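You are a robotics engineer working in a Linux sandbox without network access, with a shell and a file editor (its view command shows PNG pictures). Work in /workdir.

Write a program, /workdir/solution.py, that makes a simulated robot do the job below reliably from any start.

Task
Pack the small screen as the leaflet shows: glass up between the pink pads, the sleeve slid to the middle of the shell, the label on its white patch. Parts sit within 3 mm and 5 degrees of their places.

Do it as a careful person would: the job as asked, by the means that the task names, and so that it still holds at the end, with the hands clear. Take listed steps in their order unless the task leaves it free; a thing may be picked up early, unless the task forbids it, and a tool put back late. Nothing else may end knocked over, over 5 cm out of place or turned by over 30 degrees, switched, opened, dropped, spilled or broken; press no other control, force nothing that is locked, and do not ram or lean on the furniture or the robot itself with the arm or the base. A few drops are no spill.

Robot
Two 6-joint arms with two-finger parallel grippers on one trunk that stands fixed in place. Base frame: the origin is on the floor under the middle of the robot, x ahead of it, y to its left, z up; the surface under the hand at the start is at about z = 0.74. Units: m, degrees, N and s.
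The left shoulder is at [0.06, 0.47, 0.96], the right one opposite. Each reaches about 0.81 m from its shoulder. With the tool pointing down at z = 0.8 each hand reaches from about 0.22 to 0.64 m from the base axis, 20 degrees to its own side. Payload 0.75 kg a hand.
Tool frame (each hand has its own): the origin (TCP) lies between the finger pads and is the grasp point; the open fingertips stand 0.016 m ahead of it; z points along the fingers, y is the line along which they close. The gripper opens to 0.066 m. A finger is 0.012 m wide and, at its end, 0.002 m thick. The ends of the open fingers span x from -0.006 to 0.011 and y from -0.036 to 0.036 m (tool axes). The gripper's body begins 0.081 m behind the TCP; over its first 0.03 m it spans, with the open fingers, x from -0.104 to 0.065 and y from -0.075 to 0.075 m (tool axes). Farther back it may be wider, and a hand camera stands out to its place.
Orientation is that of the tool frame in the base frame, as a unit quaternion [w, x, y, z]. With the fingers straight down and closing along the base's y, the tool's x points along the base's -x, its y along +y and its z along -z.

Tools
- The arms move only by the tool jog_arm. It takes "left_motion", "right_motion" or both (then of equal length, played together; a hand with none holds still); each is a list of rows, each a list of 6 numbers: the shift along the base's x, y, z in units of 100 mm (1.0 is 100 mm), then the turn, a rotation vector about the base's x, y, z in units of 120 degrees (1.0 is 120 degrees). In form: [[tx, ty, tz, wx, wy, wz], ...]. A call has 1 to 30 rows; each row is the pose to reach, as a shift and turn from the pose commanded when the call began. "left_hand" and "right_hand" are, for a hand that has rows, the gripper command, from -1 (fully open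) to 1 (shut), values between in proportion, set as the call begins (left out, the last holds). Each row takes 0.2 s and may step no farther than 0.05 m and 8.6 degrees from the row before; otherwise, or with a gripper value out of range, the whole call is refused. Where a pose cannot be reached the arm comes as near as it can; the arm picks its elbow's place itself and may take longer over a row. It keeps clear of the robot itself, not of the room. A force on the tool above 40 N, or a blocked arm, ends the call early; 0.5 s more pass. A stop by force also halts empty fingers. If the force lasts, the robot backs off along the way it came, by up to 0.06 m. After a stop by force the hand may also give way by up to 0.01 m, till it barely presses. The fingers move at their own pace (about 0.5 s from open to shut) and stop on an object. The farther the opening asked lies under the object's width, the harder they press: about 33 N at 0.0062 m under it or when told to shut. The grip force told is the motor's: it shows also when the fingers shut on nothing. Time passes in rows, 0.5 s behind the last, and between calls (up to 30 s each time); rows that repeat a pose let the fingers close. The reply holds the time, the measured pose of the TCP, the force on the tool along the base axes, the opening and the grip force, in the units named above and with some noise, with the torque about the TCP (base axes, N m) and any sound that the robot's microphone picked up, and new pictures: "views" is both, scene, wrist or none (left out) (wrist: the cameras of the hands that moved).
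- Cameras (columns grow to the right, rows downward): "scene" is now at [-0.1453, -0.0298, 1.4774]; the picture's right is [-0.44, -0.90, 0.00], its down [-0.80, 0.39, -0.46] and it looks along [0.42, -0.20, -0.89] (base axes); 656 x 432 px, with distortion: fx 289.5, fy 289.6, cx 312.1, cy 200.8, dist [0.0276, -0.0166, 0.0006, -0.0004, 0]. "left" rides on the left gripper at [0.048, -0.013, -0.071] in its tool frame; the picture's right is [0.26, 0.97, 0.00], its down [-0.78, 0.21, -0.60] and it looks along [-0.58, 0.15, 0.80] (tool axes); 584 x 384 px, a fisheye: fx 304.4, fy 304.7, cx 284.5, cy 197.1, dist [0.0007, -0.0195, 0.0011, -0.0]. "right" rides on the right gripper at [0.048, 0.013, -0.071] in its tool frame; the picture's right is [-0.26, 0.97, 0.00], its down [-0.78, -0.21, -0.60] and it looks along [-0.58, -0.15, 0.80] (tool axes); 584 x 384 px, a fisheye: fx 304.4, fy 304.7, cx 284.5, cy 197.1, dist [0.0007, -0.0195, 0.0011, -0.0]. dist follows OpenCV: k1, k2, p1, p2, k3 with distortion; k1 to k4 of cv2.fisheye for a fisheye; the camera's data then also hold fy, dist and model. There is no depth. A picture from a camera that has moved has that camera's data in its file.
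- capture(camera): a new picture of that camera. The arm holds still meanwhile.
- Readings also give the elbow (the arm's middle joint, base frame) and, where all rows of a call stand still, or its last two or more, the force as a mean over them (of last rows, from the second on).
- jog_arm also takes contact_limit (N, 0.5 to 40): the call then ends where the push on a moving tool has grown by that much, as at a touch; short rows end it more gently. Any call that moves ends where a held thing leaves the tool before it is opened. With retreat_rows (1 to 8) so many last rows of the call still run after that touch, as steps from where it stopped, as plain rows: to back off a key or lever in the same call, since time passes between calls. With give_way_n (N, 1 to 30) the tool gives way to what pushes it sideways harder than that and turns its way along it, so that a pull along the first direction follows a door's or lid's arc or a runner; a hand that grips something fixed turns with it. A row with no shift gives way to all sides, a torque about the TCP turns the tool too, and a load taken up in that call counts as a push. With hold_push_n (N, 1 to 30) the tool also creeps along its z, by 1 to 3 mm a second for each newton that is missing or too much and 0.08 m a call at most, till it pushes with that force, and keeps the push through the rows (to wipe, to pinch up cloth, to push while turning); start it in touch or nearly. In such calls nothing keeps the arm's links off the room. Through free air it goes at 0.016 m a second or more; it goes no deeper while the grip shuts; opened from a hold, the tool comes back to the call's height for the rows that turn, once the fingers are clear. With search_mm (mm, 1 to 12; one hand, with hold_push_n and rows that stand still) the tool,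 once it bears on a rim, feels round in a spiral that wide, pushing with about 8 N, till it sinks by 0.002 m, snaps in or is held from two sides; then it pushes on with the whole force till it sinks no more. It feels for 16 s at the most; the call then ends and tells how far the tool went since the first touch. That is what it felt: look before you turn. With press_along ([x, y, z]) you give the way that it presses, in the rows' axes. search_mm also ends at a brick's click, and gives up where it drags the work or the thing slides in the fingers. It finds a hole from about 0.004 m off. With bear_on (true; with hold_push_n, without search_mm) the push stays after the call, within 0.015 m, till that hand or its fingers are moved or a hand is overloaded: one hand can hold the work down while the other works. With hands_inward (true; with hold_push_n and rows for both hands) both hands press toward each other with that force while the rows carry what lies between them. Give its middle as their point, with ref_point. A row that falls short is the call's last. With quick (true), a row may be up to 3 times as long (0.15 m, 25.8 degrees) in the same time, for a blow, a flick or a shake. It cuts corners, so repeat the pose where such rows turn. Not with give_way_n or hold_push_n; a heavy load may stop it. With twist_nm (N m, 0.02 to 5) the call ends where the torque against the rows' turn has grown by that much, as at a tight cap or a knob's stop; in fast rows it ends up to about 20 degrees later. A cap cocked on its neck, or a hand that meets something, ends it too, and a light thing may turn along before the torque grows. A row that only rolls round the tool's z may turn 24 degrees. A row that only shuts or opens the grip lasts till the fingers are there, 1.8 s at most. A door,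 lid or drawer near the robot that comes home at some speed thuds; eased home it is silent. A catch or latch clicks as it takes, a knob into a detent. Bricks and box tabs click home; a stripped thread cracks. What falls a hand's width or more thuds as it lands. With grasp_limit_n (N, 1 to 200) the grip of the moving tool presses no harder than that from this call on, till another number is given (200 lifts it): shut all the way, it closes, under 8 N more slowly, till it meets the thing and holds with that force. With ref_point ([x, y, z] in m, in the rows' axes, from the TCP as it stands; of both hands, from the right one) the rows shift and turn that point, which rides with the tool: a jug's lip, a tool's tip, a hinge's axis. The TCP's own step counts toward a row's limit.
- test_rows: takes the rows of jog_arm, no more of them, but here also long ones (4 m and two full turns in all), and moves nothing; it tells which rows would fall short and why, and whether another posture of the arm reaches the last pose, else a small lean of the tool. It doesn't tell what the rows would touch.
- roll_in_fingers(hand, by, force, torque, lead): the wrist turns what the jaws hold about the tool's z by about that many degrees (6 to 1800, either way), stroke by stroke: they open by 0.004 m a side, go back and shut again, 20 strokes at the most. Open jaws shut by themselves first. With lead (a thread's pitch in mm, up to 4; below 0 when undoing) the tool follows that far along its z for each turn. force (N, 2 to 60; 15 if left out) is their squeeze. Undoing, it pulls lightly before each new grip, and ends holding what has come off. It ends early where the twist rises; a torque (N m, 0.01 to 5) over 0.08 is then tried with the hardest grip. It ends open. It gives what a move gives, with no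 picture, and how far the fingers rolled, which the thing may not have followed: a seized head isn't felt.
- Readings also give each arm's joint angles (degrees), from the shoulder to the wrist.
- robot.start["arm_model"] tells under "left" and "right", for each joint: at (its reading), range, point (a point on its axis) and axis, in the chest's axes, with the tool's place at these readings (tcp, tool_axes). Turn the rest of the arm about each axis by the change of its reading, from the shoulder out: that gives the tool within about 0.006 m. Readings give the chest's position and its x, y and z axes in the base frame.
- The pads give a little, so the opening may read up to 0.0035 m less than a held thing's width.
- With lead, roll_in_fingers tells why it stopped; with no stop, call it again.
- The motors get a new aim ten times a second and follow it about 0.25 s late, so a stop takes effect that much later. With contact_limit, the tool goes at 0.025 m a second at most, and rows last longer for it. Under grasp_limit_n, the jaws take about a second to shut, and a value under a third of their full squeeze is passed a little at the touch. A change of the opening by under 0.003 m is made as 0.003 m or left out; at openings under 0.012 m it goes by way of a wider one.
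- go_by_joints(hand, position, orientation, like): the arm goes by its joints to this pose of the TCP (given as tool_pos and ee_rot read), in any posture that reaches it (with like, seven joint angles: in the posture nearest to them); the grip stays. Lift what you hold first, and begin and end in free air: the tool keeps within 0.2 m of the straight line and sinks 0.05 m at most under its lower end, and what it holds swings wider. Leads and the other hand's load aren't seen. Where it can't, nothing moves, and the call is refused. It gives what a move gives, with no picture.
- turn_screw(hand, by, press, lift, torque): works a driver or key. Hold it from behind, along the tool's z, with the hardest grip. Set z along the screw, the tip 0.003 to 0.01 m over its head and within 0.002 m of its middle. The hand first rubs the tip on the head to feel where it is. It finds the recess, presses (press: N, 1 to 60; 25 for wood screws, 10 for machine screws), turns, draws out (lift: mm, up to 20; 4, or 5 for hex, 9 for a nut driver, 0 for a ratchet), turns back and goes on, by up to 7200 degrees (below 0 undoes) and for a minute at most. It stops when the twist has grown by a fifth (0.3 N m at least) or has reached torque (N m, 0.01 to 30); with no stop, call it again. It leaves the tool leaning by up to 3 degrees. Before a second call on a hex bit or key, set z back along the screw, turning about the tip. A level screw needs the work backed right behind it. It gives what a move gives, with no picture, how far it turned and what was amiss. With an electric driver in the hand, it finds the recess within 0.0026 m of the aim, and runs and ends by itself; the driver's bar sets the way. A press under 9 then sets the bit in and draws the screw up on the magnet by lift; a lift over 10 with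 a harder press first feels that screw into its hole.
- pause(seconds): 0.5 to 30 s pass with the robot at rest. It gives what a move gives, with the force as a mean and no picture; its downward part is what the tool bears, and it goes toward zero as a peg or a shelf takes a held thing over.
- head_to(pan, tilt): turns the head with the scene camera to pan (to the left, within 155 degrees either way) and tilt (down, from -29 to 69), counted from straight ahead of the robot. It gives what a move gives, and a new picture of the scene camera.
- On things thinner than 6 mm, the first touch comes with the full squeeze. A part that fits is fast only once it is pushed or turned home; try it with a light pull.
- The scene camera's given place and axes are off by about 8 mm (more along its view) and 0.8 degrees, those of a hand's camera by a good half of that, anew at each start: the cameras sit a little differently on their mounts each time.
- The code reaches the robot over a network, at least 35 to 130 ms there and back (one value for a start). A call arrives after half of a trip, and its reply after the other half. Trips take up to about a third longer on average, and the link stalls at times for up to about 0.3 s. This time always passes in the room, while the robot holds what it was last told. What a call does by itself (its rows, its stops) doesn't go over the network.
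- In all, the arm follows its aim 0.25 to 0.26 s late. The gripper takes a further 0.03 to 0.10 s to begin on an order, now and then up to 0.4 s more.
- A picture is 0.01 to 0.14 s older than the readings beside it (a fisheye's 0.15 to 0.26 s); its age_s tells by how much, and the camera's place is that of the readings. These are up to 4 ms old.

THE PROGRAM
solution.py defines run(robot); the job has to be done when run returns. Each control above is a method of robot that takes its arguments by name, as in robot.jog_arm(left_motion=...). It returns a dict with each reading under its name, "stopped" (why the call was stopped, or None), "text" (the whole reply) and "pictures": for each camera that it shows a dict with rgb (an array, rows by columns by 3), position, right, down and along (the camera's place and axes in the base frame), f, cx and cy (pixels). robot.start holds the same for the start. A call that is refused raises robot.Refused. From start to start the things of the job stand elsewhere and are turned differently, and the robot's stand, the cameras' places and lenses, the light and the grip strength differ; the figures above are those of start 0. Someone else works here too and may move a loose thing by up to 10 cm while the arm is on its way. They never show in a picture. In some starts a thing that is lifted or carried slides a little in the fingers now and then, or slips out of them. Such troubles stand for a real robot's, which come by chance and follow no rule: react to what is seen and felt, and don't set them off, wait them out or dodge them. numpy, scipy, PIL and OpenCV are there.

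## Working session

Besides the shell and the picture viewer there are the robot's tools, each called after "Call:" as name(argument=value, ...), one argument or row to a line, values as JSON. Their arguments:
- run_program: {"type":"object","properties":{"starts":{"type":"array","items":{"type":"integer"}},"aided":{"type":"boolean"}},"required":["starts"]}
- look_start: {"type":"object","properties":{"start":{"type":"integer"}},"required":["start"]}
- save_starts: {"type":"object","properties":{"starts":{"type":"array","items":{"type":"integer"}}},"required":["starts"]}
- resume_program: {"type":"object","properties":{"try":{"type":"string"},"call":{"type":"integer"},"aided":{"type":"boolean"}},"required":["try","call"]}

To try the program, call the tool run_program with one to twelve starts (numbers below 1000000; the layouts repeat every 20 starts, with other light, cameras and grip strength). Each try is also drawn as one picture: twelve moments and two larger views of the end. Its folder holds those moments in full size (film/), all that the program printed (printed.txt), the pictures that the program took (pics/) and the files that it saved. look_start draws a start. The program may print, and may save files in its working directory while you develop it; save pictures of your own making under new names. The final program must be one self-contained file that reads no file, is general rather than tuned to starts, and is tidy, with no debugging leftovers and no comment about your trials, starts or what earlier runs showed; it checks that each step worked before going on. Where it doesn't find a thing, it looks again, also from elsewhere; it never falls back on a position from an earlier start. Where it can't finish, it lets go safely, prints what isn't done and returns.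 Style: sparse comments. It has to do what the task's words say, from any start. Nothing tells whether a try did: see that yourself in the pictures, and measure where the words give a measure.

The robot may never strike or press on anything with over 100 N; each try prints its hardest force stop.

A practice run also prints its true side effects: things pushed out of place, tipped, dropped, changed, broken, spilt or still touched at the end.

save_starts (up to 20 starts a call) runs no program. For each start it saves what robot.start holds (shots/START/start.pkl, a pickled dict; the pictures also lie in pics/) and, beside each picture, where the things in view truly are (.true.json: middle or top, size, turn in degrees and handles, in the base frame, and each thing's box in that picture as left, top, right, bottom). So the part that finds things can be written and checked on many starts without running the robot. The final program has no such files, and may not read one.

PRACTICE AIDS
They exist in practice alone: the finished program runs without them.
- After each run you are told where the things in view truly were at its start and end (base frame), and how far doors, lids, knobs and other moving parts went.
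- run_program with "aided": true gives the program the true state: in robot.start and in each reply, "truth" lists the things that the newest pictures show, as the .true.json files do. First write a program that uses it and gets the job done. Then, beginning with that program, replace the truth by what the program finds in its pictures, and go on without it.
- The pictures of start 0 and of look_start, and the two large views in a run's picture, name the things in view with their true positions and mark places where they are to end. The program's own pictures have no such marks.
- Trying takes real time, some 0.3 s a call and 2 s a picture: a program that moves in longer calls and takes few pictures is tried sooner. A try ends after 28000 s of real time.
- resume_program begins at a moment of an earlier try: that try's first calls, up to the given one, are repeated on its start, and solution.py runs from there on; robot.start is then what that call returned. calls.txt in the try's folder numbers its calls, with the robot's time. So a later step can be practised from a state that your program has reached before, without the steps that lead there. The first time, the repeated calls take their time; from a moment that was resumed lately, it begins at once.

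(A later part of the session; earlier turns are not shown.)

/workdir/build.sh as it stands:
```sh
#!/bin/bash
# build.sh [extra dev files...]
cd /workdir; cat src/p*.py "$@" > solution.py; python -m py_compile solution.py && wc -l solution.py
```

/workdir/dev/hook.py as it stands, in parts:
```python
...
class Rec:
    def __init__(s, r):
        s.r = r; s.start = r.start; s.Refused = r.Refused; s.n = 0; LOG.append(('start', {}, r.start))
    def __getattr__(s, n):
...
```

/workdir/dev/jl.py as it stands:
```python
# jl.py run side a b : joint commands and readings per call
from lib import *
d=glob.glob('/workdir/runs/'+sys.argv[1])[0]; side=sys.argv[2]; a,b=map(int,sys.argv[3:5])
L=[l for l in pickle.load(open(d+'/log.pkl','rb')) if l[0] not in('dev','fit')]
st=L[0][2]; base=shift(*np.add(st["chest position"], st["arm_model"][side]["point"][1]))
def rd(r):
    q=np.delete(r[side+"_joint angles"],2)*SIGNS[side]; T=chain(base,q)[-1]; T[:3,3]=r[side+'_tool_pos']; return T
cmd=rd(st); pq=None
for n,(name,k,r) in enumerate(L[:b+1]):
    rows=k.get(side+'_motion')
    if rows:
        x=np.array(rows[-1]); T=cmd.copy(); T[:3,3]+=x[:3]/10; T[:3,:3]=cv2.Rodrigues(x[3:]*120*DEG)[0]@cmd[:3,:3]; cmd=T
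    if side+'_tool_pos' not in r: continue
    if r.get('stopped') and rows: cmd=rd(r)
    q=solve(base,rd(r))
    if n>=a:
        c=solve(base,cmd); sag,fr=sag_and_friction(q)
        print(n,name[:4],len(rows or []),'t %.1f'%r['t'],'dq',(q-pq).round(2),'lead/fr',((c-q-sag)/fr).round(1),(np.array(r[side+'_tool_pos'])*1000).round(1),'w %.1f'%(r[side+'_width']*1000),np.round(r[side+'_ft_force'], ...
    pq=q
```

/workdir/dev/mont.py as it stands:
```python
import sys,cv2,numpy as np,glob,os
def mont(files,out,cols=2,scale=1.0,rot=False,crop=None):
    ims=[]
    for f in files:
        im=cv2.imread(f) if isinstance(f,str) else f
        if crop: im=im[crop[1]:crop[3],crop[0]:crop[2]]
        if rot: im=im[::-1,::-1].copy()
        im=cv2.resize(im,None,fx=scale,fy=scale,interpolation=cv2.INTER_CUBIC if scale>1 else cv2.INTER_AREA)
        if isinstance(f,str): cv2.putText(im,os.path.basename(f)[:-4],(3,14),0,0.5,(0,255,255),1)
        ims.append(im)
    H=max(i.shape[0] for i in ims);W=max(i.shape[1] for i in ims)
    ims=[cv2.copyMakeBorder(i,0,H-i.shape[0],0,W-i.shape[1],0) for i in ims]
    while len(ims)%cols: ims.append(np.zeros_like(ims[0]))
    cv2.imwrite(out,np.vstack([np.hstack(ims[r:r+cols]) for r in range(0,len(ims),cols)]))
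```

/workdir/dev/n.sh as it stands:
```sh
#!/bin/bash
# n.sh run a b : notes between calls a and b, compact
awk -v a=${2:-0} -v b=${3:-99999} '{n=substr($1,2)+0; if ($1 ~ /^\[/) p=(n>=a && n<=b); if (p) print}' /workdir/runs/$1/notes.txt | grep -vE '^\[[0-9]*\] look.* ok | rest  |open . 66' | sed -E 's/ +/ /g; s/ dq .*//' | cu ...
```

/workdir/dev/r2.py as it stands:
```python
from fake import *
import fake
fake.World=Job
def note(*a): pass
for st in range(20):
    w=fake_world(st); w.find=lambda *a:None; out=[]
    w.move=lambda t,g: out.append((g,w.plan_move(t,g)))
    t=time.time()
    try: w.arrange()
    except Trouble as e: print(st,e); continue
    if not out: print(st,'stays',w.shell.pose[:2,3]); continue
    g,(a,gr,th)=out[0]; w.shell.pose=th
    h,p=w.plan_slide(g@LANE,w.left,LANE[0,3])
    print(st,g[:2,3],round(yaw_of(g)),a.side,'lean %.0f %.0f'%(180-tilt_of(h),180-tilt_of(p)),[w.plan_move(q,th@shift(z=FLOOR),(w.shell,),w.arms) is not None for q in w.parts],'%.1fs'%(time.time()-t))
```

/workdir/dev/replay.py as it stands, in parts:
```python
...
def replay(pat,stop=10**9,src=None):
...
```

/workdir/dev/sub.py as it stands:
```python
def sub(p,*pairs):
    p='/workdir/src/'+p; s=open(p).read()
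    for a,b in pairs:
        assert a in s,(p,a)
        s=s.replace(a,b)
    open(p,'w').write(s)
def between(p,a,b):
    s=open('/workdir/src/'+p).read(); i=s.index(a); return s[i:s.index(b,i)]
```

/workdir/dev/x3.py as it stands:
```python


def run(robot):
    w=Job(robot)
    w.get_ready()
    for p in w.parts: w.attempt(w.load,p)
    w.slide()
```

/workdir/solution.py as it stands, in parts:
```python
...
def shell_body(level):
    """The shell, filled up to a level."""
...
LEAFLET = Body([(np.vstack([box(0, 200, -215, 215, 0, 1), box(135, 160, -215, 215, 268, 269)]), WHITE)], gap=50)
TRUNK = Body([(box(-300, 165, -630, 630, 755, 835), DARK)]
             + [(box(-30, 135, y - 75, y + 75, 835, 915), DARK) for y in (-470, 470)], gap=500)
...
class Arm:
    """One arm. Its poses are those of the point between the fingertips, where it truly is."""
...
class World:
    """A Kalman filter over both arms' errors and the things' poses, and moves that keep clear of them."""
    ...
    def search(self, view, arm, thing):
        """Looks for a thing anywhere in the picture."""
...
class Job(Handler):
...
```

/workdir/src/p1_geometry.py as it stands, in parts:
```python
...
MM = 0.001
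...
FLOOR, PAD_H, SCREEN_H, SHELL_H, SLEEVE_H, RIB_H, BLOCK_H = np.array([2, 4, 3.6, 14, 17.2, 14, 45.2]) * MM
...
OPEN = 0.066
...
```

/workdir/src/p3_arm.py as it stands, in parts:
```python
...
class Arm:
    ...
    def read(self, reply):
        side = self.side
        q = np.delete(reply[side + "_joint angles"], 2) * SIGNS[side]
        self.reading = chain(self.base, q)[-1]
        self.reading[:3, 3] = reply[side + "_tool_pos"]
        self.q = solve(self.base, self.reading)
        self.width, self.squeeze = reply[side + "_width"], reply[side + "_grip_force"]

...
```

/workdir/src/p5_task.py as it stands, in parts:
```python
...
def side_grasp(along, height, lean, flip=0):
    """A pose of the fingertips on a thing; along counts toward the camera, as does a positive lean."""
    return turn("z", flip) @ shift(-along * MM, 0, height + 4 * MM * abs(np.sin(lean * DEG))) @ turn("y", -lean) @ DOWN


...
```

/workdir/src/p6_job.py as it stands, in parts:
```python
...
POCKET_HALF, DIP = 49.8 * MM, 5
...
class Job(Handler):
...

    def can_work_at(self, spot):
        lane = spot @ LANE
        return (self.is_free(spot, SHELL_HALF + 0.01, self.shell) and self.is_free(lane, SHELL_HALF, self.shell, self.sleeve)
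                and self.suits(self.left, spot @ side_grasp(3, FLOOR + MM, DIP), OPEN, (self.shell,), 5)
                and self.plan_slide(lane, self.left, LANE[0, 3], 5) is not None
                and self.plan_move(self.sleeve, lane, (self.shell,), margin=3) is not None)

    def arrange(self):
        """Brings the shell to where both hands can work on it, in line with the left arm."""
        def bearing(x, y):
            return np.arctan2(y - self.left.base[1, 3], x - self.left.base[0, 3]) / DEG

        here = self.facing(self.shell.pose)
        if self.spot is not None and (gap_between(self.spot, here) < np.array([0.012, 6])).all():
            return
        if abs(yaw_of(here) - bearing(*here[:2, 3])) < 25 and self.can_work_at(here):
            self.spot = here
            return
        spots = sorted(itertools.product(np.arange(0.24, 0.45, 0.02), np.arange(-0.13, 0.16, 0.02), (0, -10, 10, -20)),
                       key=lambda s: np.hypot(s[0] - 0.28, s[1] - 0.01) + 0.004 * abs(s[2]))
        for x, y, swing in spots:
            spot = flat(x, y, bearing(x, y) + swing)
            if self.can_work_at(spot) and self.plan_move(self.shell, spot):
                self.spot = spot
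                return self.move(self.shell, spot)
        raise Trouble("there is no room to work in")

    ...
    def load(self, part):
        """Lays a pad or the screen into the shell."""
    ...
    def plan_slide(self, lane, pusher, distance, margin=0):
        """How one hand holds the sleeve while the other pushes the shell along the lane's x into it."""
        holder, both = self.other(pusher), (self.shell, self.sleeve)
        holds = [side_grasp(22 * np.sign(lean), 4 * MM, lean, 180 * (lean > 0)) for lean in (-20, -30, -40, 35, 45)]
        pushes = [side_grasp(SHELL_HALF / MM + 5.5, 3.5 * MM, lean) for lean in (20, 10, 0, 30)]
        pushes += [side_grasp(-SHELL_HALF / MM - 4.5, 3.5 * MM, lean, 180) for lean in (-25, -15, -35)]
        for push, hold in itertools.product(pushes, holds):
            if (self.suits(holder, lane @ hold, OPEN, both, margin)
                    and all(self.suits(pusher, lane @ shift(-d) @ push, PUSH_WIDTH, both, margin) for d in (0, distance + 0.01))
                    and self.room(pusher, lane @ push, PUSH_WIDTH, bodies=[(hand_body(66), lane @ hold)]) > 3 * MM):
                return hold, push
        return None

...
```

```bash
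cd /workdir; cat > /tmp/e2.py <<'E'
exec(open('/workdir/dev/sub.py').read())
sub('p6_job.py',
('def can_work_at(self, spot):','def can_work_at(self, spot, lean=DIP):'),
('side_grasp(3, FLOOR + MM, DIP), OPEN','side_grasp(3, FLOOR + 2 * MM, lean), OPEN'),
('np.arange(0.24, 0.45, 0.02), np.arange(-0.13, 0.16, 0.02)','np.arange(0.24, 0.45, 0.02), np.arange(-0.19, 0.16, 0.02)'),
('''        for x, y, swing in spots:
''','''        for lean, (x, y, swing) in itertools.product((DIP, 10, 20), spots):
'''),
('if self.can_work_at(spot) and self.plan_move','if self.can_work_at(spot, lean) and self.plan_move'),
('for lean in (20, 10, 0, 30)]','for lean in (20, 10, 0, 30, 40)]'))
E
python /tmp/e2.py && ./build.sh dev/x3.py dev/hook.py; cd dev; sed -i 's/for st in range(20):/for st in map(int,sys.argv[1:]) if sys.argv[1:] else range(20):/' r2.py; timeout 900 python r2.py 11
```

```text
1401 solution.py
11 [ 0.26 -0.11] -91 right lean 20 30 [True, True, True] 0.9s
```

Call:
run_program(
  starts=[4,2],
)

```text
start 4: the program ran to its end; ended at 560 s after 415 calls; force stops 1, the hardest at 94 N; side effects: pack pad on the floor; pack screen broken; picture: runs/027_start4/film.png
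truly, at the start (base frame, m): moulded screen shell middle [0.437, -0.071, 0.747], turned -48.0 degrees; foam pad middle [0.436, 0.07, 0.756], turned 12.0 degrees; small phone screen middle [0.416, 0.162, 0.756], turned 12.0 degrees; foam pad middle [0.395, 0.255, 0.756], turned 12.0 degrees; card sleeve middle [0.284, -0.12, 0.749], turned -118.0 degrees; sleeve label middle [0.31, -0.373, 0.785], turned -10.0 degrees; label block middle [0.337, -0.378, 0.762], turned -100.0 degrees; ribbed pad rest middle [0.416, 0.162, 0.747], turned -78.0 degrees; sleeve leaflet middle [0.672, -0.158, 0.873], turned -77.0 degrees
truly, at the end (base frame, m): moulded screen shell middle [0.306, -0.002, 0.747], turned 113.0 degrees; foam pad middle [0.433, 0.015, 0.753], turned 154.0 degrees; small phone screen middle [-10.5, 0.15, -59.998], turned -77.0 degrees; foam pad middle [1.572, 0.681, 0.002], turned 64.0 degrees; card sleeve middle [0.685, 0.087, 0.75], turned 25.0 degrees; sleeve label middle [0.31, -0.373, 0.785], turned -10.0 degrees; ribbed pad rest middle [0.416, 0.162, 0.747], turned -78.0 degrees; label block middle [0.337, -0.378, 0.762], turned -100.0 degrees; sleeve leaflet middle [0.673, -0.158, 0.873], turned -77.0 degrees
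de()
    ~~~~~~~^^
  File "solution.py", line 1301, in slide
    pusher.go(goal, 0.004)
    ~~~~~~~~~^^^^^^^^^^^^^
  File "solution.py", line 631, in go
    self.follow(path + path[-1:] * 2)
    ~~~~~~~~~~~^^^^^^^^^^^^^^^^^^^^^^
  File "solution.py", line 610, in follow
    self.play(commands[i:i + 20], **options)
    ~~~~~~~~~^^^^^^^^^^^^^^^^^^^^^^^^^^^^^^^
  File "solution.py", line 597, in play
    raise Trouble(f"the {self.side} arm was stopped: {reply['stopped'] or 'out of reach'}")
<run_path>.Trouble: the left arm was stopped: stopped in row 5 (right hand): the force on the tool passed its limit at 94 N (the readings are from after the stop); the commanded pose is now the measured one

start 2: the program ran to its end; ended at 536 s after 338 calls; force stops 0; side effects: none; picture: runs/027_start2/film.png
truly, at the start (base frame, m): moulded screen shell middle [0.364, -0.063, 0.747], turned -175.0 degrees; foam pad middle [0.393, 0.128, 0.756], turned -22.0 degrees; small phone screen middle [0.427, 0.216, 0.756], turned -22.0 degrees; foam pad middle [0.462, 0.305, 0.756], turned -22.0 degrees; card sleeve middle [0.43, -0.239, 0.749], turned -26.0 degrees; sleeve label middle [0.416, -0.428, 0.785], turned 11.0 degrees; label block middle [0.442, -0.423, 0.762], turned -79.0 degrees; ribbed pad rest middle [0.427, 0.216, 0.747], turned -112.0 degrees; sleeve leaflet middle [0.689, -0.028, 0.873], turned -86.0 degrees
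truly, at the end (base frame, m): moulded screen shell middle [0.315, 0.016, 0.747], turned 121.0 degrees; foam pad middle [0.315, 0.016, 0.744], turned 121.0 degrees; small phone screen middle [0.315, 0.016, 0.748], turned 121.0 degrees; foam pad middle [0.315, 0.016, 0.751], turned -59.0 degrees; card sleeve middle [0.416, -0.308, 0.749], turned -21.0 degrees; sleeve label middle [0.416, -0.428, 0.785], turned 11.0 degrees; label block middle [0.442, -0.423, 0.762], turned -79.0 degrees; sleeve leaflet middle [0.689, -0.028, 0.873], turned -86.0 degrees; ribbed pad rest middle [0.427, 0.216, 0.747], turned -112.0 degrees
  ~~~~^^^^^
  File "solution.py", line 1329, in run
    w.slide()
    ~~~~~~~^^
  File "solution.py", line 1285, in slide
    self.move(sleeve, self.facing(shell.pose) @ LANE)
    ~~~~~~~~~^^^^^^^^^^^^^^^^^^^^^^^^^^^^^^^^^^^^^^^^
  File "solution.py", line 1102, in move
    self.take(arm, thing, grasp)
    ~~~~~~~~~^^^^^^^^^^^^^^^^^^^
  File "solution.py", line 1068, in take
    self.clasp(arm, thing, grasp)
    ~~~~~~~~~~^^^^^^^^^^^^^^^^^^^
  File "solution.py", line 1059, in clasp
    self.confirm(arm, thing)
    ~~~~~~~~~~~~^^^^^^^^^^^^
  File "solution.py", line 1044, in confirm
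    raise Trouble(f"the {thing.name} is not where it was")
<run_path>.Trouble: the sleeve is not where it was
```

```bash
cd /workdir; grep -E "seat|TROUBLE|push|lane|open . (0|46|26)|down|load " runs/027_start4/notes.txt | sed -E 's/ +/ /g' | cut -c1-170; dev/n.sh 027_start4 370 420; cd dev; python show.py 027_start4 380-420 s=0.7 c=3
```

```text
[51] open r 0.0 -> 55.9 f 7.7 moved [0.83 0.71 1.08]
[53] load shell q 0.88 n 113 inn (-0.3 -0.5 0.0 | -0.8 -0.1 -0.9) grip (-25.9 -0.0 5.9 | 178.5 -0.1 -179.2)
[59] load shell q 0.89 n 122 inn (-0.0 -0.0 -0.0 | 0.3 0.1 0.0) grip (-25.9 0.0 5.9 | 178.8 -0.0 -179.2)
[87] TROUBLE the left arm was stopped: stopped in row 5 (left hand): the held thing left the tool; the commanded pose is now the measured one
[107] TROUBLE the left arm was stopped: stopped in row 5 (left hand): the held thing left the tool; the commanded pose is now the measured one
[125] TROUBLE the left arm was stopped: stopped in row 5 (left hand): the held thing left the tool; the commanded pose is now the measured one
[142] open l 46.0 -> 46.2 f 1.2 moved [ 0.22 -0.16 0.33]
[144] load first pad q 1.00 n 124 inn (-0.1 -0.1 -0.0 | 0.0 -0.0 -0.0) grip (-2.4 0.1 -3.0 | -180.0 -0.0 180.0)
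[147] load first pad q 1.00 n 124 inn (0.2 0.1 -0.3 | -0.2 -0.2 0.0) grip (-2.7 -0.1 -2.7 | 179.8 -0.2 180.0)
[149] load first pad q 0.99 n 124 inn (-0.2 -0.1 0.2 | 0.2 0.1 -0.0) grip (-2.5 -0.0 -2.9 | -180.0 -0.1 180.0)
[151] load first pad q 1.00 n 124 inn (-0.0 0.0 -0.1 | -0.1 -0.2 -0.1) grip (-2.5 -0.0 -2.8 | 179.9 -0.3 -180.0)
[152] load first pad q 1.00 n 124 inn (0.0 0.0 0.0 | -0.0 0.0 -0.0) grip (-2.5 -0.0 -2.8 | 179.9 -0.2 -180.0)
[155] down (-4.8 -1.0 6.2 | -0.4 -3.1 0.0)
[160] seat first pad share 1.00 1.00/12 1.00/12 1.00/12 1.00/12 1.00/12 1.00/12
[176] open l 0.0 -> 48.4 f 8.0 moved [0.43 0.18 0.12]
[178] load screen q 0.87 n 242 inn (0.9 0.1 0.0 | 0.2 -0.4 -0.1) grip (-2.5 -0.1 -1.7 | -179.8 -0.5 -180.0)
[181] load screen q 0.92 n 243 inn (-0.0 -0.1 0.1 | -0.1 0.1 0.0) grip (-2.4 -0.0 -1.7 | -179.9 -0.4 180.0)
[183] load screen q 0.79 n 248 inn (0.0 -0.0 0.1 | -0.1 0.2 0.1) grip (-2.5 -0.0 -1.8 | -180.0 -0.2 179.9)
[188] load screen q 0.72 n 248 inn (-0.1 -0.4 0.5 | 0.7 0.5 0.3) grip (-2.4 0.3 -2.4 | -179.3 0.3 179.6)
[197] load screen q 0.91 n 243 inn (0.1 0.3 -0.4 | -0.3 -0.4 -0.2) grip (-2.5 0.1 -2.0 | -179.6 -0.0 179.8)
[211] down (-2.4 0.3 8.7 | 0.3 -3.6 -0.4)
[216] seat screen share 0.96 1.00/12 1.00/12 1.00/12 1.00/12 1.00/12 1.00/12
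[232] TROUBLE the left arm was stopped: stopped in row 5 (left hand): the held thing left the tool; the commanded pose is now the measured one
[251] TROUBLE the left arm was stopped: stopped in row 4 (left hand): the held thing left the tool; the commanded pose is now the measured one
[269] TROUBLE the left arm was stopped: stopped in row 5 (left hand): the held thing left the tool; the commanded pose is now the measured one
[285] open l 46.0 -> 46.2 f 1.3 moved [0.52 0.01 0.5 ]
[287] load second pad q 1.00 n 124 inn (0.1 -0.1 -0.0 | 0.2 -0.3 -0.3) grip (-2.4 0.1 -1.8 | 180.0 -0.6 180.0)
[290] load second pad q 1.00 n 124 inn (-0.0 0.1 -0.0 | -0.2 -0.1 -0.0) grip (-2.4 -0.0 -1.8 | 179.8 -0.7 -180.0)
[292] load second pad q 0.98 n 125 inn (-0.0 -0.0 -0.2 | -0.1 -0.2 -0.1) grip (-2.3 -0.0 -1.6 | 179.7 -0.9 -179.8)
[296] load second pad q 0.98 n 125 inn (-0.0 -0.1 0.2 | 0.3 0.3 0.1) grip (-2.3 0.1 -1.9 | 179.9 -0.7 -180.0)
[303] load second pad q 0.99 n 125 inn (0.1 0.1 -0.3 | 0.0 -0.3 -0.0) grip (-2.3 0.0 -1.6 | 179.9 -0.9 -180.0)
[308] down (-2.0 -0.1 13.7 | 0.5 -4.0 -0.3)
[313] seat second pad share 1.00 1.00/12 1.00/12 1.00/12 1.00/12 1.00/12 1.00/12
[338] open r 0.0 -> 57.0 f 4.7 moved [-0.21 0.27 1.17]
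[340] load sleeve q 0.65 n 148 inn (0.3 0.4 -0.2 | 3.7 -0.4 -0.3) grip (-10.3 -0.1 5.5 | -176.3 -1.4 -180.0)
[344] load sleeve q 0.73 n 162 inn (-0.1 -0.9 -1.5 | -2.5 0.4 -0.1) grip (-10.3 0.5 7.0 | -178.9 -1.0 -179.8)
[396] open r 0.0 -> 57.4 f 5.5 moved [1.34 2.12 0.65]
[397] open l 26.0 -> 51.2 f 0.1 moved [1.64 1.37 1.1 ]
[399] lane (-112.6 2.6 -0.1 | -0.0 0.0 -1.8)
[408] push 105 (-104.8 0.4 1.1 | 0.2 -0.1 -0.4) holder (339.7 -80.9 746.5 | 177.9 -21.9 108.6) 0.0574
[410] push 90 (-92.4 1.1 -1.6 | 0.0 0.6 -0.3) holder (339.7 -80.9 746.5 | 177.9 -21.9 108.6) 0.0574
[412] push 70 (-73.1 1.1 -1.7 | -0.1 0.6 -0.1) holder (339.7 -80.9 746.5 | 177.9 -21.9 108.6) 0.0574
 pusher.go(goal, 0.004)
[370] settle r 25 off (0.8 -0.2 0.5 | 0.6 2.1 -0.0)
[372] sink r 2 off -0.4 moved (2.4 0.8 3.0 | -0.2 0.7 0.1)
[375] r sleeve q 0.86 n 170 d 137 chi 0.3 inn (1.0 0.1 0.2 | 0.0 0.0 0.0) (330.3 -65.8 740.0 | -0.0 0.0 -72.2)
[378] r sleeve q 0.93 n 148 d 154 chi 0.7 inn (0.1 0.4 0.4 | -0.0 -0.0 -0.1) (330.4 -65.8 740.0 | -0.0 -0.0 -72.2)
[381] r sleeve q 0.91 n 141 d 132 chi 0.8 inn (-0.2 0.2 -0.0 | -0.1 0.0 -0.0) (330.5 -65.7 740.0 | -0.0 0.0 -72.3)
[393] settle r 11 off (0.4 0.7 0.6 | -1.3 1.0 -0.4)
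[394] sink r 1 off 0.4 moved (1.0 0.2 2.7 | -0.1 0.4 -0.2)
[396] open r 0.0 -> 57.4 f 5.5 moved [1.34 2.12 0.65]
[397] open l 26.0 -> 51.2 f 0.1 moved [1.64 1.37 1.1 ]
[399] l sleeve q 0.76 n 37 d 261 chi 8.4 inn (3.6 2.2 -2.0 | 0.1 -0.1 3.2) (331.0 -65.5 740.0 | -0.0 0.0 -70.1)
[399] look left ['shell', 'sleeve'] MISSING q 0.76 n 37 (285.0 72.5 795.2 | 180.0 19.7 108.1)
[399] lane (-112.6 2.6 -0.1 | -0.0 0.0 -1.8)
[401] look left ['shell'] MISSING q 0.24 n 38 (274.9 105.8 764.8 | 179.8 20.1 107.9)
[405] settle l 3 off (0.2 0.0 0.3 | 0.1 0.4 0.0)
[407] sink l 2 off 0.4 moved (2.5 -0.4 1.5 | 0.1 0.5 0.5)
[408] push 105 (-104.8 0.4 1.1 | 0.2 -0.1 -0.4) holder (339.7 -80.9 746.5 | 177.9 -21.9 108.6) 0.0574
[409] look left ['sleeve'] MISSING q 0.82 n 22 (275.2 92.1 745.9 | 179.7 20.1 109.5)
[410] push 90 (-92.4 1.1 -1.6 | 0.0 0.6 -0.3) holder (339.7 -80.9 746.5 | 177.9 -21.9 108.6) 0.0574
[411] look left ['sleeve'] MISSING q 0.85 n 20 (280.0 80.2 743.7 | 179.9 19.5 109.6)
[412] push 70 (-73.1 1.1 -1.7 | -0.1 0.6 -0.1) holder (339.7 -80.9 746.5 | 177.9 -21.9 108.6) 0.0574
[413] look left ['sleeve'] MISSING q 0.88 n 25 (286.2 62.4 744.0 | -180.0 19.3 109.8)
[415] Traceback (most recent call last):
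 File "solution.py", line 1393, in run
 try: _run(REC)
 ~~~~^^^^^
 File "solution.py", line 1329, in run
 w.slide()
 ~~~~~~~^^
 File "solution.py", line 1301, in slide
 pusher.go(goal, 0.004)
 ~~~~~~~~~^^^^^^^^^^^^^
 File "solution.py", line 631, in go
 self.follow(path + path[-1:] * 2)
 ~~~~~~~~~~~^^^^^^^^^^^^^^^^^^^^^^
 File "solution.py", line 610, in follow
 self.play(commands[i:i + 20], **options)
 ~~~~~~~~~^^^^^^^^^^^^^^^^^^^^^^^^^^^^^^^
 File "solution.py", line 597, in play
 raise Trouble(f"the {self.side} arm was stopped: {reply['stopped'] or 'out of reach'}")
<run_path>.Trouble: the left arm was stopped: stopped in row 5 (right hand): the force on the tool passed its limit at 94 N (the readin

[381, 399, 401, 409, 411, 413]
```

View /workdir/v/a.png

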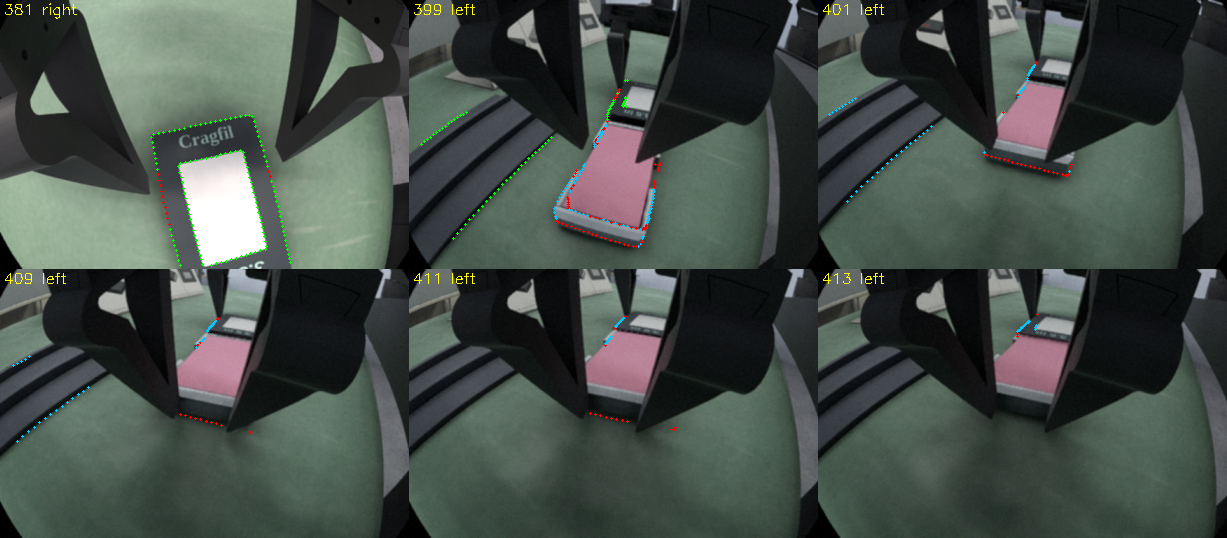

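```bash
cd /workdir; ls runs/027_start4/film | head -20; python - <<'E'
import pickle,numpy as np
np.set_printoptions(precision=1,suppress=True,linewidth=200)
L=[l for l in pickle.load(open('runs/027_start4/log.pkl','rb')) if l[0] not in('dev','fit')]
for i in list(range(394,416)):
    n,k,o=L[i]
    if n=='capture': continue
    print(i,n,'t',o['t'],np.array(o['left_tool_pos'])*1000,o['left_ft_force'],o['left_width'],'|',np.array(o['right_tool_pos'])*1000,o['right_ft_force'],o['right_width'],o['right_grip_force'],len(k.get('left_motion',[])), [l[:150] for l in o['text'].split('\n') if not l.startswith(('left_','right_','t:','chest','head','left joints','right joints'))][:2])
E
```

```text
00_0s.png
01_27s.png
02_53s.png
03_86s.png
04_115s.png
05_145s.png
06_181s.png
07_225s.png
08_285s.png
09_373s.png
10_464s.png
11_560s.png
394 jog_arm t 531.1 [327.8 471.3 988.7] [-0.2, -0.4, 0.3] 0.066 | [346.8 -88.1 763.5] [-1.7, -1.3, 1.2] 0.066 0.1 0 []
395 jog_arm t 531.9 [327.8 471.3 988.6] [-1.0, 0.1, -0.8] 0.066 | [347.8 -86.6 764.1] [-0.3, -0.6, 0.8] 0.066 0.1 0 []
396 jog_arm t 534.0 [327.8 471.3 988.6] [0.3, 0.8, -0.2] 0.066 | [348.2 -86.3 764.1] [-0.9, -0.8, -0.2] 0.0574 5.5 0 []
397 jog_arm t 535.1 [326.7 471.3 988.1] [1.2, 0.0, 0.7] 0.0512 | [348.1 -86.3 764.1] [-0.4, -1.3, 0.6] 0.0573 5.4 3 []
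398 jog_arm t 539.7 [288.8  83.1 811.4] [-1.8, 3.4, 0.8] 0.0271 | [348.  -86.1 764.1] [-0.8, -1.1, 1.8] 0.0574 5.2 20 []
400 jog_arm t 541.8 [278.2 115.8 781.5] [0.8, -0.8, 0.4] 0.0271 | [347.9 -86.  764.3] [-0.9, -1.5, 0.3] 0.0574 5.6 5 []
402 jog_arm t 544.0 [278.4 113.1 765.4] [-1.6, 1.3, 1.2] 0.0271 | [347.9 -86.  764.3] [0.2, -0.3, 1.1] 0.0574 5.3 7 []
403 jog_arm t 545.0 [279.1 115.  764.3] [-1.6, 2.9, 1.8] 0.0271 | [347.9 -86.  764.3] [0.0, -0.6, 1.0] 0.0574 5.3 2 []
404 jog_arm t 545.9 [277.1 115.1 763.9] [-1.7, 2.8, 0.8] 0.0271 | [347.9 -86.  764.3] [-0.2, -0.1, 0.3] 0.0573 5.1 2 []
405 jog_arm t 546.8 [278.2 115.  763.9] [-0.1, 1.7, 1.4] 0.0271 | [347.9 -85.9 764.3] [0.5, -0.6, 0.4] 0.0574 4.8 2 []
406 jog_arm t 548.0 [276.9 115.3 762.7] [-1.2, 1.9, 0.9] 0.0271 | [347.9 -85.9 764.3] [-0.5, -1.3, 0.7] 0.0573 5.2 3 []
407 jog_arm t 548.9 [277.2 116.5 761.7] [-1.9, 2.0, 1.1] 0.0271 | [347.8 -85.9 764.3] [-1.0, -0.9, 0.3] 0.0573 4.9 2 []
408 jog_arm t 551.2 [278.9 102.6 762. ] [-1.2, 3.4, 1.1] 0.0271 | [347.8 -85.9 764.3] [-0.1, -0.7, 1.2] 0.0573 5.2 9 []
410 jog_arm t 554.2 [284.1  91.1 760.1] [-1.0, 3.6, 0.4] 0.0271 | [350.1 -89.2 763.9] [-1.5, -0.5, 0.8] 0.0587 5.9 8 []
412 jog_arm t 557.3 [290.9  73.2 760.2] [-1.2, 2.5, 1.8] 0.0271 | [350.  -89.2 763.9] [-0.4, -1.7, 0.6] 0.0587 5.8 11 []
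414 jog_arm t 559.2 [293.1  69.3 759.4] [0.5, -0.9, -0.3] 0.0271 | [345.9 -86.9 762.5] [0.3, 1.6, -1.4] 0.0507 0.0 13 ['the right forearm leant on something, up to 20 N', 'heard: crash, thud']
415 go_by_joints t 559.9 [292.5  70.1 758.9] [0.0, 0.5, -0.9] 0.0271 | [347.8 -86.1 762.8] [1.6, 0.6, -0.3] 0.0399 0.1 0 ['heard: thud, thud', 'stops so far: 1, the hardest at 94 N']
```

View /workdir/runs/027_start4/film.png

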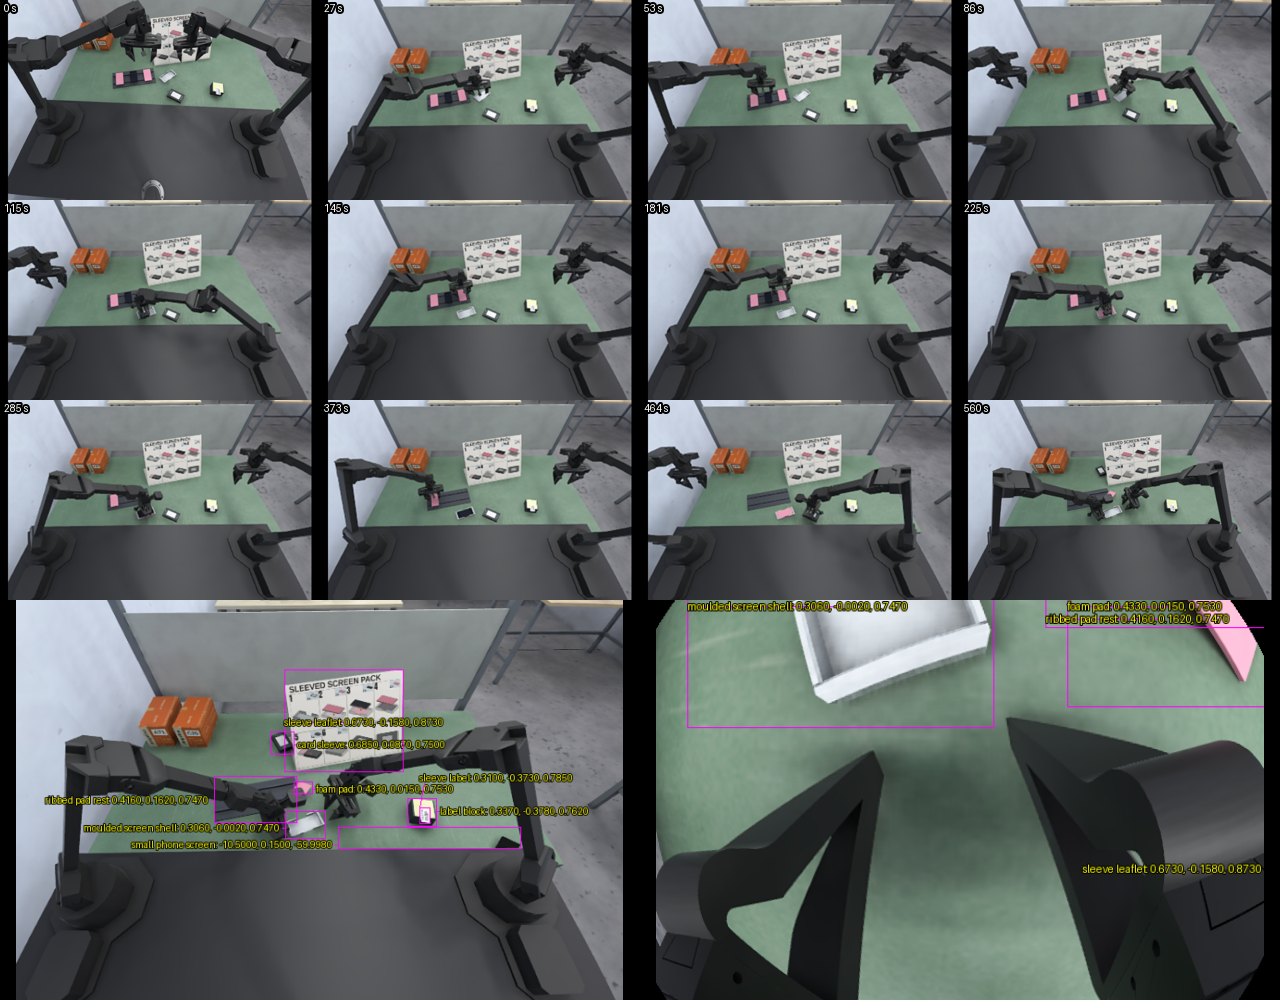

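```bash
cd /workdir; cat dev/replay.py dev/lib.py; ls runs/027_start4; sed -n '370,380p' runs/027_start4/calls.txt | cut -c1-150; head -3 runs/027_start4/calls.txt | cut -c1-150
```

```text
# replay(run) -> (globals, locals of frames at the exception or at call n)
import pickle,glob,sys,os,numpy as np,tempfile
class End(BaseException): pass
class Play:
    Refused=type('Refused',(Exception,),{})
    def __init__(s,L,stop): s.L=L; s.start=L[0][2]; s.n=0; s.stop=stop
    def __getattr__(s,name):
        def f(**k):
            s.n+=1
            if s.n>=min(len(s.L),s.stop): raise End('end of log at %d %s'%(s.n,name))
            if s.L[s.n][0]!=name: raise End('diverged at %d: %s vs %s'%(s.n,name,s.L[s.n][0]))
            return s.L[s.n][2]
        return f
def replay(pat,stop=10**9,src=None):
    d=glob.glob('/workdir/runs/'+pat)[0]
    L=[l for l in pickle.load(open(d+'/log.pkl','rb')) if l[0] not in('dev','fit')]
    src=src or (d+'/solution.py' if os.path.exists(d+'/solution.py') else '/workdir/solution.py')
    G={'__name__':'sol'}; exec(compile(open(src).read(),src,'exec'),G)
    cwd=os.getcwd(); os.makedirs('/tmp/rp',exist_ok=True); os.chdir('/tmp/rp'); open('notes.txt','w').close()
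    np.set_printoptions(precision=2,suppress=True,linewidth=170)
    G['REC']=G['Rec'](Play(L,stop)); loc={}
    try: G['_run'](G['REC'])
    except (End,Exception) as e:
        print(repr(e)); tb=sys.exc_info()[2]
        while tb: loc[tb.tb_frame.f_code.co_name]=dict(tb.tb_frame.f_locals); tb=tb.tb_next
    return G,loc
import glob,pickle,json,sys,time
for _f in sorted(glob.glob('/workdir/src/p*.py')): exec(compile(open(_f).read(),_f,'exec'))
from mont import mont
np.set_printoptions(precision=2,suppress=True,linewidth=170)
def truth(st):
    T={}
    for c in ['scene','left','right']:
        for t in json.load(open(f'/workdir/shots/{st}/pics/000_{c}.true.json'))['things']: T[(t['name'],tuple(t['centre']))]=t
    return list(T.values())
def draw(v,f,scale=2,half=110):
    im=cv2.resize(np.clip(v.image,0,255).astype(np.uint8)[...,::-1],None,fx=scale,fy=scale,interpolation=cv2.INTER_CUBIC)
    for u,ok in zip(f.pixels,f.hits):
        cv2.circle(im,tuple(((u+.5)*scale-.5).round().astype(int).tolist()),1,(0,255,0) if ok else (0,0,255),-1)
    c=(f.pixels.mean(0)*scale).astype(int); im=cv2.copyMakeBorder(im,600,600,600,600,0); h=int(half*scale)
    return im[c[1]+600-h:c[1]+600+h,c[0]+600-h:c[0]+600+h]
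def scenes(st):
    L=pickle.load(open(f'/workdir/runs/{"010" if st<10 else "011"}_start{st}/log.pkl','rb'))
    return [l[2]['pictures']['scene'] for l in L if l[0]=='head_to']
calls.txt
film
film.png
fits.pkl
log.pkl
notes.txt
pics
printed.txt
solution.py
370 506.1 s jog_arm
371 507.2 s jog_arm
372 508.4 s jog_arm
373 509.5 s jog_arm
374 511.6 s jog_arm
375 511.7 s capture
376 512.9 s jog_arm
377 515.1 s jog_arm
378 515.1 s capture
379 516.3 s jog_arm
380 517.5 s jog_arm
1 0.8 s go_by_joints
2 1.5 s go_by_joints
3 5.6 s jog_arm
```

```bash
cd /workdir; cat >> dev/hook.py <<'E'
def snapshot(w):
    arms={a.side:{k:(v.name if k=='held' and v else v) for k,v in vars(a).items() if k!='robot'} for a in w.arms}
    things=[{k:v for k,v in vars(t).items() if k not in('kind','body')} for t in w.things.values()]
    rest={k:v for k,v in vars(w).items() if isinstance(v,(np.ndarray,float,int,bool,np.floating)) or v is None}
    return pickle.dumps(dict(arms=arms,things=things,rest=rest,fixed=[T for b,T in w.fixed],parts=[list(w.things.values()).index(p) for p in w.parts]))
SNAPS={}
_look3=World.look
def _look4(s,arm,*wanted):
    ok=_look3(s,arm,*wanted); SNAPS[REC.n]=snapshot(s); return ok
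World.look=_look4
_run3=run
def run(robot):
    try: _run3(robot)
    finally: pickle.dump(SNAPS,open('snaps.pkl','wb'))
E
sed -i 's/s.n = 0; LOG.append/s.n = globals().get("CALL0", 0); LOG.append/' dev/hook.py
cat > dev/res.py <<'E'
# res.py RUN CALL codefile : builds solution.py that goes on from the world state at that call (a look)
import sys,pickle,base64,zlib,glob,os,subprocess
d=glob.glob('/workdir/runs/'+sys.argv[1])[0]; call=int(sys.argv[2])
if os.path.exists(d+'/snaps.pkl'):
    S=pickle.load(open(d+'/snaps.pkl','rb')); assert call in S,sorted(S); blob=S[call]
else:
    from replay import *
    G,loc=replay(sys.argv[1],call+1); h=open('/workdir/dev/hook.py').read(); exec(h[h.index('def snapshot'):h.index('SNAPS={}')],G); blob=G['snapshot'](loc['run']['w'])
open('/workdir/dev/xr.py','w').write('''

import base64,zlib,pickle
CALL0=%d
STATE=pickle.loads(zlib.decompress(base64.b64decode(%r)))
def restore(robot):
    def init(s,robot,side): vars(s).update(STATE['arms'][side]); s.robot=robot
    Arm.__init__=init; w=Job(robot); T=list(w.things.values())
    for t,d in zip(T,STATE['things']): vars(t).update(d)
    vars(w).update(STATE['rest']); w.last_view=None; w.parts=[T[i] for i in STATE['parts']]
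    w.fixed=list(zip((TRUNK,LEAFLET),STATE['fixed'])); w.shell.body=shell_body(w.level)
    for a in w.arms:
        if a.held: a.held=[t for t in T if t.name==a.held][0]
    return w
'''%(call,base64.b64encode(zlib.compress(blob)))+open('/workdir/dev/'+sys.argv[3]).read())
print(subprocess.run('./build.sh dev/xr.py dev/hook.py',shell=True,cwd='/workdir',capture_output=True,text=True).stdout)
E
python - <<'E'
import re
for f in ('show.py','jl.py'):
    s=open('/workdir/dev/'+f).read()
    if 'CALL0' not in s:
        var='run' if f=='show.py' else 'd'
        s=s.replace("if l[0] not in('dev','fit')]","if l[0] not in('dev','fit')]; import re; _m=re.search(r'^CALL0=(\\d+)',open(%s+'/solution.py').read(),re.M); L=[('x',{},{})]*(int(_m[1]) if _m else 0)+L"%var,1)
        open('/workdir/dev/'+f,'w').write(s)
E
grep -E "settle" runs/027_start*/notes.txt | sed -E 's/ +/ /g' | cut -c6-110; cd dev; python jl.py 027_start4 right 344 362 | cut -c1-170
```

```text
027_start2/notes.txt:[40] settle r 0 off (-1.7 0.9 -1.2 | -0.3 -0.3 0.1)
027_start2/notes.txt:[59] settle r 9 off (0.6 0.9 -0.8 | -0.5 0.5 0.2)
027_start2/notes.txt:[77] settle l 0 off (0.7 1.1 -1.6 | -0.2 0.3 -0.0)
027_start2/notes.txt:[100] settle l 0 off (0.7 0.6 -1.2 | -0.1 0.1 0.1)
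027_start2/notes.txt:[122] settle l 1 off (0.7 0.5 -0.5 | -0.1 0.3 -0.2)
027_start2/notes.txt:[134] settle l 1 off (-0.0 0.4 0.0 | -0.1 -0.1 0.0)
027_start2/notes.txt:[144] settle l 9 off (-0.2 0.0 0.7 | -0.1 0.3 0.2)
027_start2/notes.txt:[163] settle l 18 off (-0.3 0.1 -0.4 | -0.4 -0.2 -0.4)
027_start2/notes.txt:[185] settle l 1 off (1.0 -0.5 -0.2 | -0.1 0.5 0.2)
027_start2/notes.txt:[197] settle l 0 off (-1.2 1.0 -0.8 | -0.1 -0.1 -0.2)
027_start2/notes.txt:[206] settle l 8 off (-0.1 -0.1 -0.1 | 0.0 0.1 0.2)
027_start2/notes.txt:[212] settle l 5 off (-0.2 -0.2 -0.8 | -0.1 -0.1 -0.0)
027_start2/notes.txt:[230] settle l 0 off (0.4 -0.0 0.5 | -0.2 -0.1 -0.0)
027_start2/notes.txt:[248] settle l 1 off (-0.5 1.4 -0.3 | -0.2 -0.1 -0.2)
027_start2/notes.txt:[265] settle l 0 off (-1.3 -0.2 -1.0 | -0.2 -0.2 0.1)
027_start2/notes.txt:[284] settle l 0 off (-0.2 0.4 -0.1 | 0.0 -0.1 0.1)
027_start2/notes.txt:[303] settle l 0 off (-0.8 0.4 -1.5 | 0.1 -0.2 0.2)
027_start2/notes.txt:[314] settle l 0 off (0.3 -0.2 -0.6 | -0.0 -0.0 0.2)
027_start2/notes.txt:[315] settle l 0 off (0.5 -0.0 -0.5 | -0.1 -0.1 0.1)
027_start2/notes.txt:[316] settle l 0 off (0.5 -0.1 -0.5 | -0.1 -0.1 0.1)
027_start4/notes.txt:[45] settle r 2 off (0.3 0.3 -0.8 | -0.3 -0.0 0.2)
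027_start4/notes.txt:[64] settle r 4 off (0.3 -1.1 1.6 | -0.1 0.0 0.0)
027_start4/notes.txt:[83] settle l 1 off (-0.3 0.0 0.3 | 0.2 -0.2 -0.0)
027_start4/notes.txt:[100] settle l 0 off (-0.4 1.1 -0.2 | -0.1 -0.1 -0.0)
027_start4/notes.txt:[120] settle l 1 off (-0.6 -0.3 -1.6 | 0.2 -0.0 -0.2)
027_start4/notes.txt:[139] settle l 1 off (-1.1 -0.1 0.2 | 0.3 -0.2 0.0)
027_start4/notes.txt:[150] settle l 0 off (-0.4 -0.4 -0.7 | 0.0 -0.0 -0.2)
027_start4/notes.txt:[151] settle l 0 off (-0.7 -0.1 -0.7 | 0.1 -0.1 -0.1)
027_start4/notes.txt:[152] settle l 0 off (-0.8 -0.1 -0.7 | 0.1 -0.1 -0.1)
027_start4/notes.txt:[170] settle l 0 off (-1.3 -1.3 -1.7 | 0.2 -0.1 -0.0)
027_start4/notes.txt:[187] settle l 3 off (1.4 -0.8 1.0 | 0.0 0.3 -0.1)
027_start4/notes.txt:[196] settle l 8 off (0.3 0.1 -0.0 | -0.6 0.7 0.3)
027_start4/notes.txt:[207] settle l 10 off (0.3 -0.1 0.8 | -0.2 0.3 0.2)
027_start4/notes.txt:[227] settle l 0 off (-1.1 0.1 -0.8 | 0.1 -0.2 -0.0)
027_start4/notes.txt:[245] settle l 0 off (-0.1 -0.1 -0.5 | 0.1 0.1 -0.1)
027_start4/notes.txt:[264] settle l 1 off (-0.2 -0.6 -0.3 | 0.3 -0.2 0.1)
027_start4/notes.txt:[281] settle l 0 off (-0.0 0.1 -0.2 | 0.1 -0.0 0.1)
027_start4/notes.txt:[295] settle l 2 off (-0.2 0.8 -0.6 | -0.1 0.2 0.0)
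027_start4/notes.txt:[302] settle l 6 off (-0.6 -0.1 -0.3 | -0.5 0.1 0.1)
027_start4/notes.txt:[304] settle l 1 off (-0.7 -0.1 -0.2 | -0.5 -0.1 0.1)
027_start4/notes.txt:[335] settle r 7 off (1.0 0.0 0.3 | -0.0 0.3 -0.1)
027_start4/notes.txt:[370] settle r 25 off (0.8 -0.2 0.5 | 0.6 2.1 -0.0)
027_start4/notes.txt:[393] settle r 11 off (0.4 0.7 0.6 | -1.3 1.0 -0.4)
027_start4/notes.txt:[405] settle l 3 off (0.2 0.0 0.3 | 0.1 0.4 0.0)
345 jog_ 5 t 482.5 dq [ 0.75  0.28  1.22 -1.99 -3.71  1.44] lead/fr [-1.7  2.9  0.6 15.3 -1.9 -6.3] [328.5 -52.6 768.4] w 57.0 [0.6 0.8 0.1]
346 jog_ 2 t 483.5 dq [ 0.04  0.1   0.06  0.09 -0.86  0.56] lead/fr [-1.9  2.7  0.5 19.1 -0.5 -7.9] [329.4 -50.5 767.4] w 57.0 [0.3 1.1 0.9]
347 jog_ 2 t 484.4 dq [ 0.02  0.    0.27  0.31  1.12 -0.1 ] lead/fr [-1.9  2.7 -0.2 16.6 -0.  -8.9] [325.2 -54.5 766.1] w 57.0 [-0.5 -0.1  1.5]
348 jog_ 2 t 485.3 dq [ 0.01  0.09 -0.16 -0.01 -0.53 -0.07] lead/fr [ -2.    2.6   0.1  19.9  -1.9 -11.1] [326.7 -52.4 766.1] w 57.0 [0.2 0.8 0.6]
349 jog_ 2 t 486.3 dq [ 0.01 -0.05  0.19  0.21  0.26 -0.21] lead/fr [-2.   2.7 -0.3 17.6  0.5 -8.5] [325.  -53.6 765.7] w 57.0 [-0.3 -0.1  0.2]
350 jog_ 2 t 487.2 dq [ 0.05  0.02  0.02 -0.7  -0.64  0.05] lead/fr [-2.2  2.6 -0.4 17.6 -1.4 -9.8] [327.4 -52.9 765.4] w 57.0 [-0.9 -1.3 -0.1]
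351 jog_ 2 t 488.1 dq [-0.    0.01 -0.03  0.19  0.52  0.01] lead/fr [-2.2  2.6 -0.3 17.7  1.1 -7.7] [326.  -53.9 765.4] w 57.0 [1.2 0.7 0.6]
352 jog_ 2 t 489.1 dq [-0.12 -0.02  0.03  0.3  -0.21 -0.02] lead/fr [-3.6  0.7  1.2 17.3 -3.7 -9.7] [326.6 -53.5 765.5] w 57.0 [ 1.8  2.7 -1.9]
353 jog_ 2 t 490.0 dq [-0.08 -0.03  0.34  0.41 -0.01  0.01] lead/fr [-3.4  0.7  0.3 16.1  0.4 -9.6] [325.1 -54.9 764.4] w 57.0 [ 2.6  5.1 -3.3]
354 jog_ 2 t 491.0 dq [-0.22 -0.24 -0.12  0.19 -0.44 -0.  ] lead/fr [-3.7  0.5  0.7 18.7 -2.7 -9.9] [328.2 -53.1 767.1] w 57.0 [ 2.8  3.5 -2.6]
355 jog_ 2 t 491.9 dq [-0.02 -0.19  0.31  0.21 -1.02 -0.43] lead/fr [ -3.6   0.8  -0.1  18.6   0.4 -11.5] [329.3 -51.2 767.6] w 57.0 [ 2.7  4.4 -1.9]
356 jog_ 2 t 492.8 dq [-0.25 -0.24  0.59  0.3  -0.45 -0.14] lead/fr [-3.7  0.5  1.1 18.3 -2.5 -9.7] [329.7 -53.2 767.2] w 57.0 [ 3.1  4.1 -2.1]
357 jog_ 2 t 493.8 dq [-0.04 -0.16  0.26  0.29  2.39 -0.72] lead/fr [ -3.5   0.8   0.4  17.3  -3.1 -10. ] [323.4 -60.3 767.2] w 57.0 [ 0.7  1.  -1.1]
358 jog_ 2 t 494.7 dq [-0.17  0.31 -0.67  0.31 -0.74  0.  ] lead/fr [-3.6  2.8 -1.6 17.2 -0.7 -9.9] [327.6 -55.8 767.6] w 57.0 [-2.5 -4.6  1.7]
359 jog_ 2 t 495.6 dq [-0.22  0.05 -0.16  0.19 -0.88  0.  ] lead/fr [ -3.2   1.   -1.4  18.9  -0.2 -10.2] [331.3 -53.4 768.1] w 57.0 [ 0.5  2.  -1.3]
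360 jog_ 2 t 496.6 dq [ 0.02 -0.04 -0.23  0.41 -0.43 -0.8 ] lead/fr [ -3.3   1.1  -0.9  17.2  -2.2 -10.8] [332.2 -50.1 769.7] w 57.0 [ 0.4  0.8 -1.6]
361 jog_ 2 t 497.5 dq [-0.06 -0.02 -0.1  -2.31 -0.49 -0.24] lead/fr [-3.1  1.1 -0.7 17.  -1.9 -9.1] [338.8 -52.4 769.8] w 57.0 [ 0.1  1.1 -1.2]
362 jog_ 2 t 498.5 dq [ 0.03  0.01 -0.    0.4   1.89  0.33] lead/fr [-3.2  1.1 -0.6 16.3  0.2 -6. ] [333.6 -56.7 769.4] w 57.0 [ 0.3  1.5 -2.8]
```

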